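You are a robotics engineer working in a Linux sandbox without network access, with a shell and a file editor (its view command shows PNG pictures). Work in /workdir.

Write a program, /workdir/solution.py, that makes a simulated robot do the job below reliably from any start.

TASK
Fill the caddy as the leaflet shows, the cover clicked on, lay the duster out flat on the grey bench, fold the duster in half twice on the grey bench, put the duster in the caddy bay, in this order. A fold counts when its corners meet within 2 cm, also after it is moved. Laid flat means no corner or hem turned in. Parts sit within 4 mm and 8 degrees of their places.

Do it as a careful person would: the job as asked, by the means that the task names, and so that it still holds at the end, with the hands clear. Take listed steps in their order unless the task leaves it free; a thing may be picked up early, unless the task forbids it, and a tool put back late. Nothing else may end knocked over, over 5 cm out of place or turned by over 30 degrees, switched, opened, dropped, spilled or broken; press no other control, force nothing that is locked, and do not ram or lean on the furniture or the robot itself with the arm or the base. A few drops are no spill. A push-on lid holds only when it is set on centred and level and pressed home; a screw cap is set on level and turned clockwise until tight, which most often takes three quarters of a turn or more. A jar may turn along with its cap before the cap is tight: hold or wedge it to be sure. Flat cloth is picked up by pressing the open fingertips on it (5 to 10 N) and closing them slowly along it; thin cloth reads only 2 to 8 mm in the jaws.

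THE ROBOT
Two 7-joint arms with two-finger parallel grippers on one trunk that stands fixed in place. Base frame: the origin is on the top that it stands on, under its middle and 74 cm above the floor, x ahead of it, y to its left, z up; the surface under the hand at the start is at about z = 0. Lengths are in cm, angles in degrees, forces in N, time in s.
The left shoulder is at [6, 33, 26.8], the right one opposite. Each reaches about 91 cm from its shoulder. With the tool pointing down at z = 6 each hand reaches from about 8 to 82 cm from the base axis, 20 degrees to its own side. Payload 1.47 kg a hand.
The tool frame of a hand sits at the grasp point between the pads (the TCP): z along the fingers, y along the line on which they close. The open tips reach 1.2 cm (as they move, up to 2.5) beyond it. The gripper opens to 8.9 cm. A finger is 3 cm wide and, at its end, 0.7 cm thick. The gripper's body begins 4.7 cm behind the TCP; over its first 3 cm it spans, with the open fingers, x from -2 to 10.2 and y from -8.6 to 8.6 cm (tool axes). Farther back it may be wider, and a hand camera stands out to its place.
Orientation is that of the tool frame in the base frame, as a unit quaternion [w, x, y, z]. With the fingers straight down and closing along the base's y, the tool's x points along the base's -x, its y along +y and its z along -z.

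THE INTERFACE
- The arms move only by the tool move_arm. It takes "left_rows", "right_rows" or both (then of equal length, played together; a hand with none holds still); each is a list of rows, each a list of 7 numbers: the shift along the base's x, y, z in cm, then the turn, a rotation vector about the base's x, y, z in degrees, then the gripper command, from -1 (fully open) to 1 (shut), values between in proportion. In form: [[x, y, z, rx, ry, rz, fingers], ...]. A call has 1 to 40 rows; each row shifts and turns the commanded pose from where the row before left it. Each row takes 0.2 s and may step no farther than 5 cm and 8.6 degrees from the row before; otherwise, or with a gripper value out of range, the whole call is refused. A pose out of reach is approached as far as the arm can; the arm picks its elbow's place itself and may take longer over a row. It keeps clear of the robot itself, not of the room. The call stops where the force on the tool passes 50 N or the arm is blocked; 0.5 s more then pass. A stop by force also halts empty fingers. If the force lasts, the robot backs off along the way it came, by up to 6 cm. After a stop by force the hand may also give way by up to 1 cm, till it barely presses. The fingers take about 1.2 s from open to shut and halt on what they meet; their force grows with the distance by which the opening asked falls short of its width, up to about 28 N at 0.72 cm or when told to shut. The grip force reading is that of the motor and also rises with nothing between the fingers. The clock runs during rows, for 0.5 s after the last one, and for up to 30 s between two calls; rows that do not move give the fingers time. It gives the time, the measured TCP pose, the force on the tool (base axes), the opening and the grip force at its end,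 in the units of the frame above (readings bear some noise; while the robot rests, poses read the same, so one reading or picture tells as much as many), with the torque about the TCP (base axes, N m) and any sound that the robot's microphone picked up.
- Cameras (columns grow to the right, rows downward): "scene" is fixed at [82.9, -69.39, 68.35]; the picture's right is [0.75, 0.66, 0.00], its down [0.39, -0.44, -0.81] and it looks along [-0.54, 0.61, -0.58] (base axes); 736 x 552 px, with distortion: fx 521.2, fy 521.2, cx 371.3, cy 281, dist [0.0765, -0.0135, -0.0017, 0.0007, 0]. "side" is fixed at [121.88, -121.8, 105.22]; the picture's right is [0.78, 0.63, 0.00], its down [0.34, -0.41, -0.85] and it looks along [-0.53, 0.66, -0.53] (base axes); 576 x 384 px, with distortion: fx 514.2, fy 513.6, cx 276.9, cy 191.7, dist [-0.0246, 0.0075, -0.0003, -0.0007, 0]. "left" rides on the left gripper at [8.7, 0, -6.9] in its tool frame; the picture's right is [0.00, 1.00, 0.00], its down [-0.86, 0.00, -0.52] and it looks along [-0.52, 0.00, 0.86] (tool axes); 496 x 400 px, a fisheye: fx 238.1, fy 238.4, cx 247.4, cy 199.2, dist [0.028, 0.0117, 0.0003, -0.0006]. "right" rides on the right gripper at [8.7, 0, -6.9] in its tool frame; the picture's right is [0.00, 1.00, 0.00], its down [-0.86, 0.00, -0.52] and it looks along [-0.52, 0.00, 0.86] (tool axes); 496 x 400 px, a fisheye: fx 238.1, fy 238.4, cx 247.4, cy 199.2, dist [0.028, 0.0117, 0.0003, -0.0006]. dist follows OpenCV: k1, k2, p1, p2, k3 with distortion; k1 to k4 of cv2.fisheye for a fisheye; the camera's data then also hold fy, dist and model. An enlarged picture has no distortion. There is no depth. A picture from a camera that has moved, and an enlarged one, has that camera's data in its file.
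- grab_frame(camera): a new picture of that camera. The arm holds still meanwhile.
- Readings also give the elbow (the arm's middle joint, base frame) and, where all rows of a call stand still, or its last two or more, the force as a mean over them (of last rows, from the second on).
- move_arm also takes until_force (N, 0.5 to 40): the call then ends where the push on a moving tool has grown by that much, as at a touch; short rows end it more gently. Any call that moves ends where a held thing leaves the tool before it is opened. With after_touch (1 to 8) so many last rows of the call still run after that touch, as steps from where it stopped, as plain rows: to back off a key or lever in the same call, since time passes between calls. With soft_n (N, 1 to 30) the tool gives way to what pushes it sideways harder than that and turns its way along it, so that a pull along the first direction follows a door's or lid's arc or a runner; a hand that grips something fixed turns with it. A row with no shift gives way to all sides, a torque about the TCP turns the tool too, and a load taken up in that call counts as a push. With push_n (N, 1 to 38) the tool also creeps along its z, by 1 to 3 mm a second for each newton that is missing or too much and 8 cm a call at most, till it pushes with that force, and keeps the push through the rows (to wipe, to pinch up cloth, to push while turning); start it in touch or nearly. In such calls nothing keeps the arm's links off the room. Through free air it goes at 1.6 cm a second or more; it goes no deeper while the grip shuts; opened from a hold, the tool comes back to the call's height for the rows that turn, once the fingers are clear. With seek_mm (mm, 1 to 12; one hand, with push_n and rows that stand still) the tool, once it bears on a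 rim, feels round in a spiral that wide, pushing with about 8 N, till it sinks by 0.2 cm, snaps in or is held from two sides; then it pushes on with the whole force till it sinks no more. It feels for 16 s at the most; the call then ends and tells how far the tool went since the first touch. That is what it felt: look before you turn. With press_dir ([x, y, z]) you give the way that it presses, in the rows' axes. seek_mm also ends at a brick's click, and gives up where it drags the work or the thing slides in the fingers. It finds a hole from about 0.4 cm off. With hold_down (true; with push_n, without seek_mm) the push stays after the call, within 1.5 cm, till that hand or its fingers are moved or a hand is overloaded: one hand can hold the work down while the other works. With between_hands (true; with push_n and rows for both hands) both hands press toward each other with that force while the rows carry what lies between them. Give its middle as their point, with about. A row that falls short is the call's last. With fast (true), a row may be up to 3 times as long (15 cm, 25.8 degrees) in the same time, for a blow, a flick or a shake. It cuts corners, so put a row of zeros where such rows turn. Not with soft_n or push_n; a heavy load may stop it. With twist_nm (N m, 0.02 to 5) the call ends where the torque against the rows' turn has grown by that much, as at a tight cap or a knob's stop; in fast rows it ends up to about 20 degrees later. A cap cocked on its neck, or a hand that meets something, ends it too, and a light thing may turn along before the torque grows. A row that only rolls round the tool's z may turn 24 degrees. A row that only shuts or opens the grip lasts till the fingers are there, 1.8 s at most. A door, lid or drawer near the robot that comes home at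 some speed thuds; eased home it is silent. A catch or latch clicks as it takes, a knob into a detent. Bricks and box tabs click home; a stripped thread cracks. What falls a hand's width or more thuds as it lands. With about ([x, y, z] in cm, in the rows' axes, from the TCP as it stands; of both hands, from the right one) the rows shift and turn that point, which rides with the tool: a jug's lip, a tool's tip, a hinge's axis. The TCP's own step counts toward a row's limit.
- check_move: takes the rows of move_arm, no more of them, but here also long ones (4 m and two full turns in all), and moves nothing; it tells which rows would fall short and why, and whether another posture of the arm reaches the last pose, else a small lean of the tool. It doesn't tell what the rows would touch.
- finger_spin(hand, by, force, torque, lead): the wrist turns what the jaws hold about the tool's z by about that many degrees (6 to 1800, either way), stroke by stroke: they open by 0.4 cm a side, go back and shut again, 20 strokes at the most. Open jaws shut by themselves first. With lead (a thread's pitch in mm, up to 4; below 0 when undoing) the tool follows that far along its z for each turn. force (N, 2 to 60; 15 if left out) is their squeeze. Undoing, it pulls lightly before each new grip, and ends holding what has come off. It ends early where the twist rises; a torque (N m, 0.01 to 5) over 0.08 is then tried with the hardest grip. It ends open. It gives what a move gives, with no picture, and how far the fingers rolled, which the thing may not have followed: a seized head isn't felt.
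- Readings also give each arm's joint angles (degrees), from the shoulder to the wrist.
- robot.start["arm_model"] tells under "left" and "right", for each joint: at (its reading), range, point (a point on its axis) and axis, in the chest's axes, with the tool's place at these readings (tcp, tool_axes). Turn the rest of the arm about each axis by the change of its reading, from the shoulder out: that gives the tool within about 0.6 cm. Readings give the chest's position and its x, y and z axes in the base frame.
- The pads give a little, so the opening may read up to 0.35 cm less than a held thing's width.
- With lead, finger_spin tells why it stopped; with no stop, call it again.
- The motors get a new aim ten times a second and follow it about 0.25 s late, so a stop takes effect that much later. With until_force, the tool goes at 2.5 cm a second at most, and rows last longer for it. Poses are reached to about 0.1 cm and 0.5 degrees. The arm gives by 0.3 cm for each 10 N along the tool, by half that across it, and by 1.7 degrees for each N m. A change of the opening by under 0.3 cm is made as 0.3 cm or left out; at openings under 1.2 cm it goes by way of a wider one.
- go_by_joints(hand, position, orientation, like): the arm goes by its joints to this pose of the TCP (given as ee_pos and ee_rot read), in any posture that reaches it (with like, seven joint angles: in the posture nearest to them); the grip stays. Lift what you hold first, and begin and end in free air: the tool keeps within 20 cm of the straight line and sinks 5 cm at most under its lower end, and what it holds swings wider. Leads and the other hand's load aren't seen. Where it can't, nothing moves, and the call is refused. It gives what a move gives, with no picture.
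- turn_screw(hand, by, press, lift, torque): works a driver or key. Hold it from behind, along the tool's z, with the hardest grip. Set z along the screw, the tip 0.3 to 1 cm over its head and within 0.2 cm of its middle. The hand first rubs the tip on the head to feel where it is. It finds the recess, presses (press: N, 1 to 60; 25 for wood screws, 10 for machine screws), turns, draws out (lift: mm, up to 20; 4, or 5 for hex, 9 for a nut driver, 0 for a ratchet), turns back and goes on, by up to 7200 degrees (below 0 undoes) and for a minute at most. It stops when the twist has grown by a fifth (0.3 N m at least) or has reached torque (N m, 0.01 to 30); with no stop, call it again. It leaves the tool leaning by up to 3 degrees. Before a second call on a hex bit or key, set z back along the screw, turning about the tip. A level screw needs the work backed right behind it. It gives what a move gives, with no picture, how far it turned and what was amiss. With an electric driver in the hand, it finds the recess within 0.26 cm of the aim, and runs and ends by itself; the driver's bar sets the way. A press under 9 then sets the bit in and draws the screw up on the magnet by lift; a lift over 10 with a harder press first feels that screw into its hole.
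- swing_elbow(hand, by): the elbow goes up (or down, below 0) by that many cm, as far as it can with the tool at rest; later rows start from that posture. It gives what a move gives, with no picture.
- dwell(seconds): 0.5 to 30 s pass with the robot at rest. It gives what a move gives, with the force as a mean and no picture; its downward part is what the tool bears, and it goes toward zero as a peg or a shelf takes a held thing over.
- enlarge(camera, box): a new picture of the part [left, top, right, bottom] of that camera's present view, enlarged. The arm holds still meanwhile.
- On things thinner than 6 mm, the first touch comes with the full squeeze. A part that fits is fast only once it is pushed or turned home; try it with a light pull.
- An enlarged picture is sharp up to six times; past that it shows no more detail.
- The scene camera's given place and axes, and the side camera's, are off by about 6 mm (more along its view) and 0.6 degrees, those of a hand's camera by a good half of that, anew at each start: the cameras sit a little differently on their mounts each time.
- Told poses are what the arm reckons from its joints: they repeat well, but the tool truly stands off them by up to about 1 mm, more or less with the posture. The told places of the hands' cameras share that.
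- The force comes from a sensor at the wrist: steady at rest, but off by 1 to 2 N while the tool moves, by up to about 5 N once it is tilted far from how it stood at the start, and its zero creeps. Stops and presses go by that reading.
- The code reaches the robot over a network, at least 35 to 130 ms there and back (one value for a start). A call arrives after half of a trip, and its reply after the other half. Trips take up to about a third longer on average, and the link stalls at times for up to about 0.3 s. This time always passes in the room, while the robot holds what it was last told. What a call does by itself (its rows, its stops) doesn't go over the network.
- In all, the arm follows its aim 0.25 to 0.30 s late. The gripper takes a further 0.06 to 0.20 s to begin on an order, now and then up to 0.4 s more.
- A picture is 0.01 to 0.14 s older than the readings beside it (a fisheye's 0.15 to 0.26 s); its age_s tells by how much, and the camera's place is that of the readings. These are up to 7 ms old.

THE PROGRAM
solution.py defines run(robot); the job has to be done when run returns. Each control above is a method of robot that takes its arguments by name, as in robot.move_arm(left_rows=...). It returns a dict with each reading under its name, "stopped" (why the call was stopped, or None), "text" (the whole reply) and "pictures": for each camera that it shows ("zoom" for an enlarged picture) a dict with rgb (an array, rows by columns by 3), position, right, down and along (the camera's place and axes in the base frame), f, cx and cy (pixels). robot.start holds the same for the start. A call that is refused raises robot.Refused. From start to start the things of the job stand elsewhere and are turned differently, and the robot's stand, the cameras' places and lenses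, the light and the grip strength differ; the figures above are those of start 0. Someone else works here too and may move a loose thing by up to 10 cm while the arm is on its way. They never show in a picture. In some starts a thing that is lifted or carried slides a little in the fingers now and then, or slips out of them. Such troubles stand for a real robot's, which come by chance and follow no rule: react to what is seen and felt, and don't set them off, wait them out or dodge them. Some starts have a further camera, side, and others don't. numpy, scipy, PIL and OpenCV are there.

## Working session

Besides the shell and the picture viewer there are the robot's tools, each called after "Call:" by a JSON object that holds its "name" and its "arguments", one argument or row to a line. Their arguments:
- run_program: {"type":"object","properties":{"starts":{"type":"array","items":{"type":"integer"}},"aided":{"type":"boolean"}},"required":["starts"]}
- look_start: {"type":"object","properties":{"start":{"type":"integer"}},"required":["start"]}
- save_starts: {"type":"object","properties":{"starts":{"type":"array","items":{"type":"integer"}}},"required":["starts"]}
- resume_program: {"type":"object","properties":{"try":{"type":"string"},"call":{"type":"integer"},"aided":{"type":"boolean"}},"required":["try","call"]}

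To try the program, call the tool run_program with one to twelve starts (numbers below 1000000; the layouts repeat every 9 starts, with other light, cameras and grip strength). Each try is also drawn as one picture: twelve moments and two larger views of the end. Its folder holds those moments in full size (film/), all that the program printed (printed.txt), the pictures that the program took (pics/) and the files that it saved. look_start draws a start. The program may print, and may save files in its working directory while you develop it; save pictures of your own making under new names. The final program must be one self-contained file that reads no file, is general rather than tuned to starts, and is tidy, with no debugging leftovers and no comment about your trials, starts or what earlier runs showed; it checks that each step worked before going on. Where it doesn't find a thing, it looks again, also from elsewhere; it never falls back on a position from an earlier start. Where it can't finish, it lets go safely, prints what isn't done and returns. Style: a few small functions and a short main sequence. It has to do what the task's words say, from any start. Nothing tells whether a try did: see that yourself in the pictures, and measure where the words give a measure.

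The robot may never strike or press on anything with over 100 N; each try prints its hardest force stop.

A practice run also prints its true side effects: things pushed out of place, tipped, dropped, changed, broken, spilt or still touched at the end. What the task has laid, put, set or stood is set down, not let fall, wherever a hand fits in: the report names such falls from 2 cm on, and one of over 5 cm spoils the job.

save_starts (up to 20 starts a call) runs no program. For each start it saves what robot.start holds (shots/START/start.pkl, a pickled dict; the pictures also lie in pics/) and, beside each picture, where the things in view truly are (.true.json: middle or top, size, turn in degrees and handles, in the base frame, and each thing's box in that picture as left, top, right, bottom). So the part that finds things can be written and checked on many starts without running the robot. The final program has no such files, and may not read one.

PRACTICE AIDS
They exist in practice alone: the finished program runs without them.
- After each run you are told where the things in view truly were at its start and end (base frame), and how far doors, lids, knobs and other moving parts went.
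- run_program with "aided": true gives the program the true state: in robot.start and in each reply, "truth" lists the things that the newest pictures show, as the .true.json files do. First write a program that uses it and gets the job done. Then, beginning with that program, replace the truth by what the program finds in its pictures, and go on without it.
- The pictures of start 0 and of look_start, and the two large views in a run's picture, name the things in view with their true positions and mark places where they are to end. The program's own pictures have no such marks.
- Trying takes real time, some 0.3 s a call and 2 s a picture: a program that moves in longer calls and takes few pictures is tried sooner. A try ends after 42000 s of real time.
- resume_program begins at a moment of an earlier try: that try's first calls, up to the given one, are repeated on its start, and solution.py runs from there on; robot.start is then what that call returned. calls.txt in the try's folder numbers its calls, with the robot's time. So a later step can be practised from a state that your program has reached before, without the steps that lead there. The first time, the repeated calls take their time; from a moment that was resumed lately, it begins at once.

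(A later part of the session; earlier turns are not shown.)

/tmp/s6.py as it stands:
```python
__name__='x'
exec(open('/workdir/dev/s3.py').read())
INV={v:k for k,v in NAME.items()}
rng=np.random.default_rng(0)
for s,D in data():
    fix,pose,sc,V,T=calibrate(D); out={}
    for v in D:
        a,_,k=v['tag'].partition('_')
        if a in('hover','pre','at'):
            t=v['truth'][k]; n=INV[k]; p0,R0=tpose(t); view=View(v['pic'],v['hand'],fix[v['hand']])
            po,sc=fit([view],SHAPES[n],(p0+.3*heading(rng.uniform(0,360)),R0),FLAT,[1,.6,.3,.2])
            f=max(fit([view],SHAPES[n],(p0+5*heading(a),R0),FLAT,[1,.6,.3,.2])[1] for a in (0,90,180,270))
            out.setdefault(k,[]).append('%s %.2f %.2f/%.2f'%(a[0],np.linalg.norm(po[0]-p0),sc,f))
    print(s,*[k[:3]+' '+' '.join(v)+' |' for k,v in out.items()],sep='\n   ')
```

View /tmp/m.png

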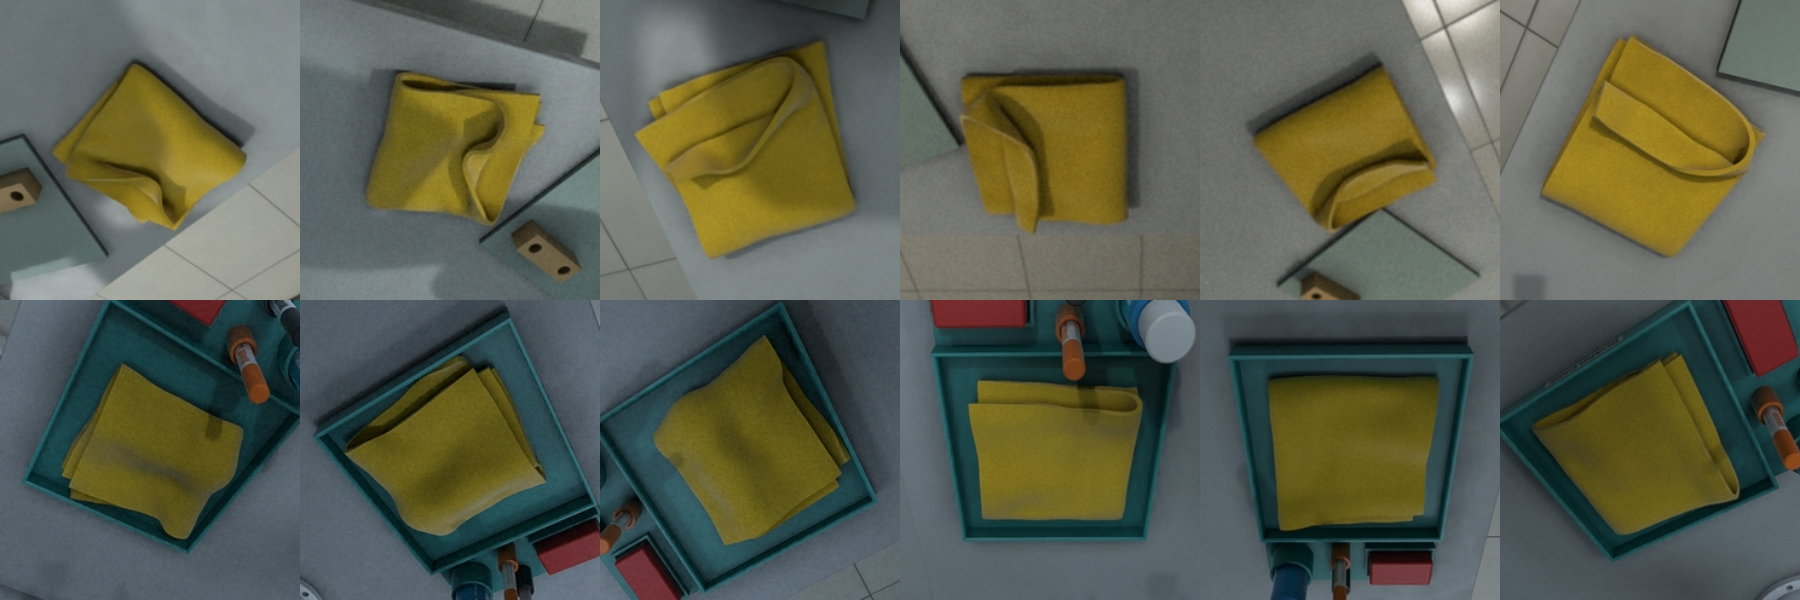

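```bash
cd /workdir && wc -l src/*.py dev/s6.py && cat src/h_fold.py
```

```text
   69 src/a_base.py
  279 src/b_arm.py
  170 src/c_sight.py
   57 src/d_things.py
   97 src/e_eyes.py
  201 src/f_parts.py
  108 src/g_duster.py
  244 src/h_fold.py
   31 src/z_main.py
   32 dev/s6.py
 1288 total


# ---------------------------------------------------------------- handling the duster

PINCH = 4.5
BITE = .3
HELD = PINCH + BITE - .3
LAYER = .45
LOW = 1.8
SMOOTH = 4
DRAG = 23.8
SHEAR = .8
SHORT = 4.9
HOLDS = list(product((1, -1), (0, -12, 12, -24, 24)))
ROLLS = {True: [(15, 0), (40, 0)], False: [(15, 0), (30, -15)]}
MILD = [hold for hold in HOLDS if abs(hold[1]) < 20]


def across(outward, side, tilt):
    """Tool axes that close along a direction, with the camera on one side or the other."""
    return down(bearing(outward) + 90 * side, tilt)


def ways_along(origin, ahead, axes, steps):
    """Waypoints for the fingertips, each given as distance ahead, height, forward lean of the wrist and opening."""
    return [by_tips(origin + far * ahead + z * UP, lean(bearing(ahead), roll) @ axes, width) for far, z, roll, width in steps]


def pinch_ways(hem, outward, hold, width=PINCH, bite=BITE):
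    """Four waypoints: down onto the cloth with the outer finger just inside a hem, and up again shut."""
    return ways_along(hem - bite * outward, -outward, across(outward, *hold),
                      [(9, 18, 0, width), (width / 2, 5, 0, width), (width / 2, .5, 0, width), (width - .3, 3.5, 0, 0)])


def set_down_ways(hem, outward, axes, z):
    """Eight waypoints that put a pinched hem down at a place, undo the pinch and stroke its pleat out."""
    return ways_along(hem - HELD * outward, outward, axes,
                      [(-1, z + 1.5, 0, 0), (0, z, 0, 0), (2.3, z, 0, 5), (2.3, 5, 0, 5),
                       (-3.2, 5, 0, 1.3), (-3.2, .2, 0, 1.3), (0, .5, 0, 7.7), (0, 15, 0, 7.7)])


def trail_ways(hem, ahead, axes, roll):
    """Four waypoints that trail the hanging duster ahead, its lower hem coming to lie at a place."""
    return ways_along(hem, ahead, axes, [(3, 33, roll, 0), (-2, 27, roll, 0), (4, 23.3, roll, 0), (20, 6.5, 0, 0)])


def part(stroke, first, last=None):
    return {hand: path[first:last] for hand, path in stroke.items()}


def rub(rig, stroke, force):
    """Presses the fingertips on the cloth at a waypoint, and opens or shuts them along it for the next one.

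    The hand shifts meanwhile, so that the inner finger stays put.
    """
    rig.move(part(stroke, 0, 1), .5, until_force=3)
    first, last = min(map(rig.width, stroke)), max(next(iter(stroke.values()))[1][2], .5)
    widths = np.r_[np.arange(first, max(last, 1.2), np.copysign(.45, last - first)), [last] * 4]
    rows = {}
    for hand, (here, there, *_) in stroke.items():
        way = unit(at_height(there[0] - here[0], 0))
        rows[hand] = [[0, 0, 0, 0, 0, 0, here[2]]] * 7 + [
            [*way * abs(now - then) / 2 + (tip_length(now) - tip_length(then)) * UP, 0, 0, 0, now * (now > 1.2)]
            for then, now in zip(widths, widths[1:])]
    rig.play(rows, push_n=force, press_dir=[0, 0, -1])


def pinch(rig, stroke, layers):
    """Takes up so many layers of cloth by a stroke's first waypoints."""
    rig.move(part(stroke, 1, 2))
    rub(rig, part(stroke, 2), 10)
    if any(not LAYER * (layers - .5) < rig.width(hand) < 3 for hand in stroke):
        rig.grip(stroke, PINCH)
        raise Setback('the pinch missed the cloth')


def lay(rig, stroke):
    """Takes the cloth through a stroke whose last three waypoints let go of it."""
    rig.move(part(stroke, 0, -3), 1.5, LAYER / 2)
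    rig.move(part(stroke, -3, -2), .4)
    rig.move(part(stroke, -2), 2)


def lay_pressed(rig, stroke):
    """Takes the cloth through a stroke, and undoes the pinch with the fingertips pressed on it."""
    rig.move(part(stroke, 0, -3), 1.5, LAYER / 2)
    rub(rig, part(stroke, -3), SMOOTH)
    rig.move(part(stroke, -1))


def lay_smooth(rig, stroke):
    """Takes the cloth through a stroke that ends with setting its hem down."""
    lay(rig, part(stroke, 0, -3))
    rub(rig, part(stroke, -3), SMOOTH)
    rig.move(part(stroke, -1))


def spread_paths(corner, inward, along, hem, ahead, asides):
    """The (cost, path) options for a hand that takes a corner, with the trailing at each of two distances aside."""
    for hold, later, (roll, last) in product(HOLDS, HOLDS, ROLLS[ahead[0] > 0]):
        axes = lean(bearing(ahead), last) @ across(ahead, *later)
        path = pinch_ways(corner + 1.5 * along, -inward, hold)
        path += ways_along(corner + 1.5 * along, inward, path[0][1], [(7, 13, 0, 0)])
        for aside in asides:
            path += trail_ways(hem + aside, ahead, axes, roll) + set_down_ways(hem + aside + SIDE * ahead, ahead, axes, LOW)
        twist = Rotation.from_matrix(axes @ path[0][1].T).magnitude()
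        if twist < 2.6:
            yield twist + 2 * (hold[0] != later[0]) + (abs(hold[1]) + abs(later[1]) + roll / 4 + abs(last)) / 40, path


def spreads(rig, squares, tips):
    """The strokes that could lay the duster out by the two ends of a hem, on the best of the squares that will do."""
    (_, first, (onward, first_in)), (_, second, (second_in, back)) = tips
    corners = (first, first_in, onward), (second, second_in, back)
    narrow = np.linalg.norm(np.subtract(*(corner + HELD * inward + 1.5 * along for corner, inward, along in corners))) / 2
    options = []
    for (cost, place, away), sign in product(squares, (1, -1)):
        ahead, left = sign * away, np.cross(UP, away)
        if len(options) < 80 and unit(np.cross(second - first, UP)) @ ahead > -.4:
            paths = {hand: list(spread_paths(*corner, place - SIDE / 2 * ahead, ahead,
                                             np.outer([np.clip(narrow - .5, 7, 12), 14], side * left)))
                     for hand, side, corner in zip(HANDS, (1, -1), corners[::-sign])}
            options += [(cost + extra, stroke, place) for extra, stroke in rig.pairs(paths)]
    return options


def spread(rig, eyes, options):
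    """Lifts the duster with both hands, pulls it taut between them and lays it out."""
    _, stroke, place = rig.take_up(options)
    pinch(rig, stroke, 1)
    eyes.duster = place
    rig.move(part(stroke, 3, 6), 2.5, LAYER / 2)
    rig.move(part(stroke, 17, 18), .4, LAYER / 2, until_force=2)
    narrow, wide = (np.linalg.norm(stroke['left'][k][0] - stroke['right'][k][0]) for k in (5, 17))
    share = max(np.linalg.norm(rig.pose('left')[0] - rig.pose('right')[0]) - .6 - narrow, 0) / (wide - narrow)
    lay_smooth(rig, {h: [between(*ways, share) for ways in zip(path[6:17], path[18:])] for h, path in stroke.items()})


def first_fold_paths(corner, inward, along, hem, away):
    """The (cost, path) options for a hand that lifts a far corner, trails the duster out upside down and doubles it back."""
    landing = hem + SHEAR * np.cross(away, UP)
    for (side, tilt), later, (roll, last) in product(HOLDS, HOLDS, ROLLS[False]):
        axes = across(away, *later)
        path = pinch_ways(corner + 1.5 * along, -inward, (side, tilt))
        path += ways_along(corner + 1.5 * along, inward, path[0][1], [(7, 13, 0, 0)])
        path += trail_ways(hem, -away, lean(bearing(-away), last) @ axes, roll)
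        path += ways_along(hem, -away, axes, [(DRAG, 4, last, 0), (20.8, 6.8, last, 0), (14.3, 9, 0, 0)])
        path += ways_along(landing, -away, axes, [(8, 6.5, 0, 0)]) + set_down_ways(landing, away, axes, LOW + LAYER)
        if side == later[0]:
            yield (abs(tilt) + abs(later[1]) + roll / 4 + abs(last)) / 40, path


def first_folds(rig, squares, corners):
    """The strokes that could fold the flat duster, each with the way in which its free hems come to point."""
    options = []
    for cost, place, away in squares:
        far = np.roll(corners, -np.argmax((corners + np.roll(corners, -1, 0)) @ away), 0)
        if len(options) < 80:
            paths = {hand: list(first_fold_paths(far[k], unit(far[3 - k] - far[k]), unit(far[1 - k] - far[k]),
                                                 place + 12.8 * away + side * (SIDE / 2 - 1.7) * np.cross(UP, away), away))
                     for hand, side, k in zip(HANDS, (1, -1), (1, 0))}
            options += [(cost + extra, stroke, away) for extra, stroke in rig.pairs(paths)]
    return options


def second_folds(corners):
    """The strokes that could fold a strip's third side onto its first, where the pinched hem flips flat as it is let go."""
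    start, end = corners[2:].mean(0), corners[:2].mean(0)
    ahead = unit(end - start)
    for hand, (side, tilt), later in product(HANDS, HOLDS, (0, -12, 12)):
        axes = across(-ahead, side, tilt + later)
        path = pinch_ways(start, -ahead, (side, tilt), bite=.8)
        path += ways_along(start, ahead, axes, [(8.6, 7, 12, 0), (15.6, 9.5, 28, 0)])
        path += ways_along(end - SHORT * ahead, ahead, axes,
                           [(-3.3, 7, 35, 0), (0, 3, 35, 0), (-.9, 3.7, 35, 3.2), (2, 7.5, 35, 3.2), (2, 15, 15, 3.2)])
        yield abs(tilt) / 25 + abs(later) / 8, {hand: path}


def handle(rig, options, layers, ignore=()):
    """Makes one of the strokes on offer, from the pinch to the letting go. Gives the rest of that option."""
    _, stroke, *rest = rig.take_up(options, ignore)
    pinch(rig, stroke, layers)
    {1: lay_smooth, 2: lay, 4: lay_pressed}[layers](rig, part(stroke, 3))
    return rest


def shelvings(eyes, corners):
    """The strokes that could take the folded duster by its first side and trail it into the bay."""
    outward = np.cross(unit(corners[1] - corners[0]), UP)
    depth = (corners[0] - corners[3]) @ outward
    p, axes = eyes.poses['caddy']
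    for hand, hold, quarter in product(HANDS, MILD, range(0, 360, 90)):
        ahead = axes @ heading(quarter)
        path = pinch_ways(corners[:2].mean(0), outward, hold, 6.5, 2)
        path += ways_along(corners[:2].mean(0), -outward, path[0][1], [(14, 11, 0, 0), (14, 26, 0, 0)])
        path += ways_along(p + axes @ (4, 0, .6) + (depth / 2 - 7.4) * ahead, ahead, across(ahead, *hold),
                           [(-9, 26, 0, 0), (-9, 12, 0, 0), (-6, 8.5, 0, 0), (-2.5, 4.5, 0, 0), (0, 2.6, 0, 0),
                            (0, .8, 0, 0), (2.4, 1.5, 0, 6.7), (2.4, 15, 0, 6.7)])
        yield abs(hold[1]) / 12, {hand: path}, path[-1][1] @ path[0][1].T


def hem_ends(rig, outline):
    """Pairs of the outline's pointed places, counter-clockwise, those likeliest to be the two ends of a hem first."""
    tips, rated = list(tips_of(outline)), []
    for i, j in permutations(range(len(tips)), 2):
        (one, here, _), (other, there, _) = tips[i], tips[j]
        length = np.linalg.norm(there - here)
        straight = np.linalg.norm(np.linspace(here, there, 20)[:, None] - outline, axis=2).min(1).max() < 2
        passed = sum(max(0, 1 + tip[0] / 1.5) for tip in (tips * 2)[i + 1:j + len(tips) * (j < i)])
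        if 14 < length < SIDE + 2:
            rated.append((one + other - 3 * passed + 2 * (straight and length > SIDE - 3)
                          + rig.chance.random() * rig.whim / 4, (tips[i], tips[j])))
    return [pair for _, pair in sorted(rated, key=lambda entry: -entry[0])]


def open_out(rig, eyes, outline):
    squares = lanes(eyes)
    for tips in hem_ends(rig, outline):
        options = spreads(rig, squares, tips)
        if options:
            return spread(rig, eyes, options)
    raise Setback('no corners of the duster are in reach')


def tend_duster(rig, eyes, folds):
    """Looks at the duster and takes it one step further; folds lists the directions of those made so far."""
    outline = see_duster(eyes)
    corners, stray = box_of(outline, folds[0] if folds else heading(0))
    deep, wide = np.linalg.norm(corners[[1, 0, 0, 3]] - corners[[2, 3, 1, 2]], axis=1).reshape(2, 2)
    p, axes = eyes.poses['caddy']
    if len(folds) == 2 and np.abs((outline - p) @ axes - (4, 0, 0)).max() < 10:
        return True
    if stray > 1.5 or np.abs(deep - (SIDE, 15.2, 15.2)[len(folds)]).max() > 1.5 or np.abs(wide - (SIDE, SIDE, 15.5)[len(folds)]).max() > 1.5:
        folds.clear()
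        open_out(rig, eyes, outline)
    elif not folds:
        folds += handle(rig, first_folds(rig, lanes(eyes), corners), 1)
    elif len(folds) == 1:
        handle(rig, second_folds(np.roll(corners, 1, 0)), 2)
        folds.append(np.cross(folds[0], UP))
    else:
        handle(rig, shelvings(eyes, np.roll(corners, 2, 0)), 4, ['caddy'])
        eyes.duster = p + axes @ (4, 0, 0)
    return False
```

```bash
cd /workdir && cat src/z_main.py && cat dev/s6.py && cat dev/ev4.py
```

```text
# ---------------------------------------------------------------- the job

def persist(rig, what, tries, step, *arguments):
    """Repeats a step till it tells that it is done, letting go after each setback."""
    rig.whim = 0
    for _ in range(tries):
        try:
            if step(*arguments):
                return True
            rig.whim = 0
        except (Setback, rig.robot.Refused) as setback:
            print(f'Setback ({what}): {setback}')
            rig.whim += 1
            rig.let_go()
    print(f'Not done: {what}')
    return False


def fill_caddy(rig, eyes):
    return (persist(rig, 'finding the caddy and the board', 4, eyes.survey)
            and all(persist(rig, f'placing the {name}', 6, stow, rig, eyes, name) for name in PARTS))


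def run(robot):
    rig = Rig(robot)
    eyes = Eyes(rig)
    if fill_caddy(rig, eyes):
        persist(rig, 'folding and stowing the duster', STEPS, tend_duster, rig, eyes, [])
STEPS = 30

# ---- study: release variants + smoothing, pressed release in the bay
_P['names']=('LOW','SMOOTH','MODE')
_R=np.random.default_rng(); _S=dict(c=0); MODE='air'
STEPS=14
_lay=lay; _lp=lay_pressed
def lay_smooth(rig,stroke):
    if MODE=='air': _lay(rig,part(stroke,0,-3))
    else:
        rig.move(part(stroke,0,-6),1.5,LAYER/2)
        rub(rig,{h:[(p[-7][0]-2.5*UP,*p[-7][1:]),p[-6]] for h,p in stroke.items()},SMOOTH)
        rig.move(part(stroke,-5,-3),2)
    rig.robot.grab_frame(camera='left'); _S['mid']=_truth()
    rub(rig,part(stroke,-3),SMOOTH); rig.move(part(stroke,-1))
    _ev('lay',stroke=stroke,mid=_S['mid'])
def lay(rig,stroke): _lay(rig,stroke); _ev('lay',stroke=stroke)
def lay_pressed(rig,stroke): _lp(rig,stroke); _ev('lay',stroke=stroke)
def tend_duster(rig,eyes,folds):
    global LOW,SMOOTH,MODE
    outline=see_duster(eyes)
    corners,stray=box_of(outline,folds[0] if folds else heading(0))
    if _S['c']==3: return True
    flat=stray<1 and np.abs(np.linalg.norm(corners-np.roll(corners,1,0),axis=1)-SIDE).max()<1.2
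    SMOOTH=int(_R.choice([3,6])); MODE=str(_R.choice(['air','press'])); LOW=2.3 if MODE=='air' else 1.5
    if not folds and not flat: note('PAR',MODE,SMOOTH); open_out(rig,eyes,outline)
    elif not folds: note('FOLD1',MODE,SMOOTH); folds+=handle(rig,first_folds(rig,lanes(eyes),corners),1)
    elif len(folds)==1: note('FOLD2'); handle(rig,second_folds(np.roll(corners,1,0)),2); folds.append(0)
    else:
        k=int(_R.choice([2,3])); note('SHELVE',k); _S['c']+=1
        folds[0]=handle(rig,shelvings(eyes,np.roll(corners,k,0)),4,['caddy'])[0]@folds[0]
        eyes.duster=eyes.poses['caddy'][0]+eyes.poses['caddy'][1]@(4,0,0)
    return False
# layer offsets (u: from spine 1, v: from spine 2; z) relative to bottom corner, after fold 2 and after the carry
import sys,glob,pickle,numpy as np
np.set_printoptions(precision=1,suppress=True,linewidth=200)
def tl(w): return np.sqrt(5.5**2-(w/2-.9)**2)-3
def tips(w): return w[0]+tl(w[2])*w[1][:,2]
un=lambda v:v/np.linalg.norm(v)
def show(c,order,u,v):
    r=np.c_[(c-c[order[0]])@u,(c-c[order[0]])@v,c[:,2]][order]
    D=np.linalg.norm(c[:,None,:2]-c[:,:2],axis=2).max()
    return ' '.join('%4.1f,%4.1f,%3.1f|'%tuple(x) for x in r[1:])+' max %.1f'%D
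for d in sorted(sum((glob.glob('runs/'+g) for g in sys.argv[1:]),[])):
    try: E=pickle.load(open(d+'/events.pkl','rb'))
    except Exception: continue
    order=None
    for i,e in enumerate(E):
        if e['kind']!='lay': continue
        p=[x for x in E[:i] if x['kind']=='pinch'][-1]; s=e['stroke']
        see=next((x for x in E[i:] if x['kind']=='see'),None)
        if not see or not see['truth']: continue
        c=np.array(see['truth']['own_corners']); c0=np.array(p['truth']['own_corners']); path=next(iter(s.values()))
        if len(s)==2 and p['layers']==1 and see['truth']['lies_open']<.6 and p['truth']['lies_open']>.9:
            L,R=tips(s['left'][2]),tips(s['right'][2])
            top=[np.linalg.norm(c0[:,:2]-q[:2],axis=1).argmin() for q in (L,R)]
            bot=[min(set(range(4))-set(top),key=lambda k:np.linalg.norm(c[k]-c[t])) for t in top]
            left=un((c[bot[0]]-c[bot[1]])*(1,1,0)); u=np.cross(left,[0,0,1.]); v=-left
            order=[bot[1],top[1],top[0],bot[0]]
            print(d[5:],*e['par'].values(),'F1 L %.1f %.1f R %.1f %.1f'%tuple(x for k in (0,1) for x in ((c[top[k]]-c[bot[k]])@u,(c[top[k]]-c[bot[k]])@v)),'top',see['truth']['top_z'],'| before smoothing',*([] if not e.get('mid') else ['%.1f'%((np.array(e['mid']['own_corners'])[top[k]]-np.array(e['mid']['own_corners'])[bot[k]])@u) for k in (0,1)]))
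        elif order and p['layers']==2: print('   F2',show(c,order,u,v),list(s),list(p['w'].values()),'tilt %.0f'%np.degrees(np.arcsin(path[0][1][:,2]@u)))
        elif order and p['layers']==4:
            a0=un((tips(path[1])-tips(path[0]))*(1,1,0)); a1=un((tips(path[-5])-tips(path[-7]))*(1,1,0))
            an=np.arctan2(a1[1],a1[0])-np.arctan2(a0[1],a0[0]); Rz=np.array([[np.cos(an),-np.sin(an),0],[np.sin(an),np.cos(an),0],[0,0,1]])
            print('   CA',show(c,order,Rz@u,Rz@v),list(s),list(p['w'].values()),'lead u%.0f v%.0f'%(a0@u,a0@v),'tilt %.0f'%np.degrees(np.arccos(-path[0][1][2,2]+-1e-9)),e['par'].get('SMOOTH'),'top',see['truth']['top_z']); u,v=Rz@u,Rz@v
```

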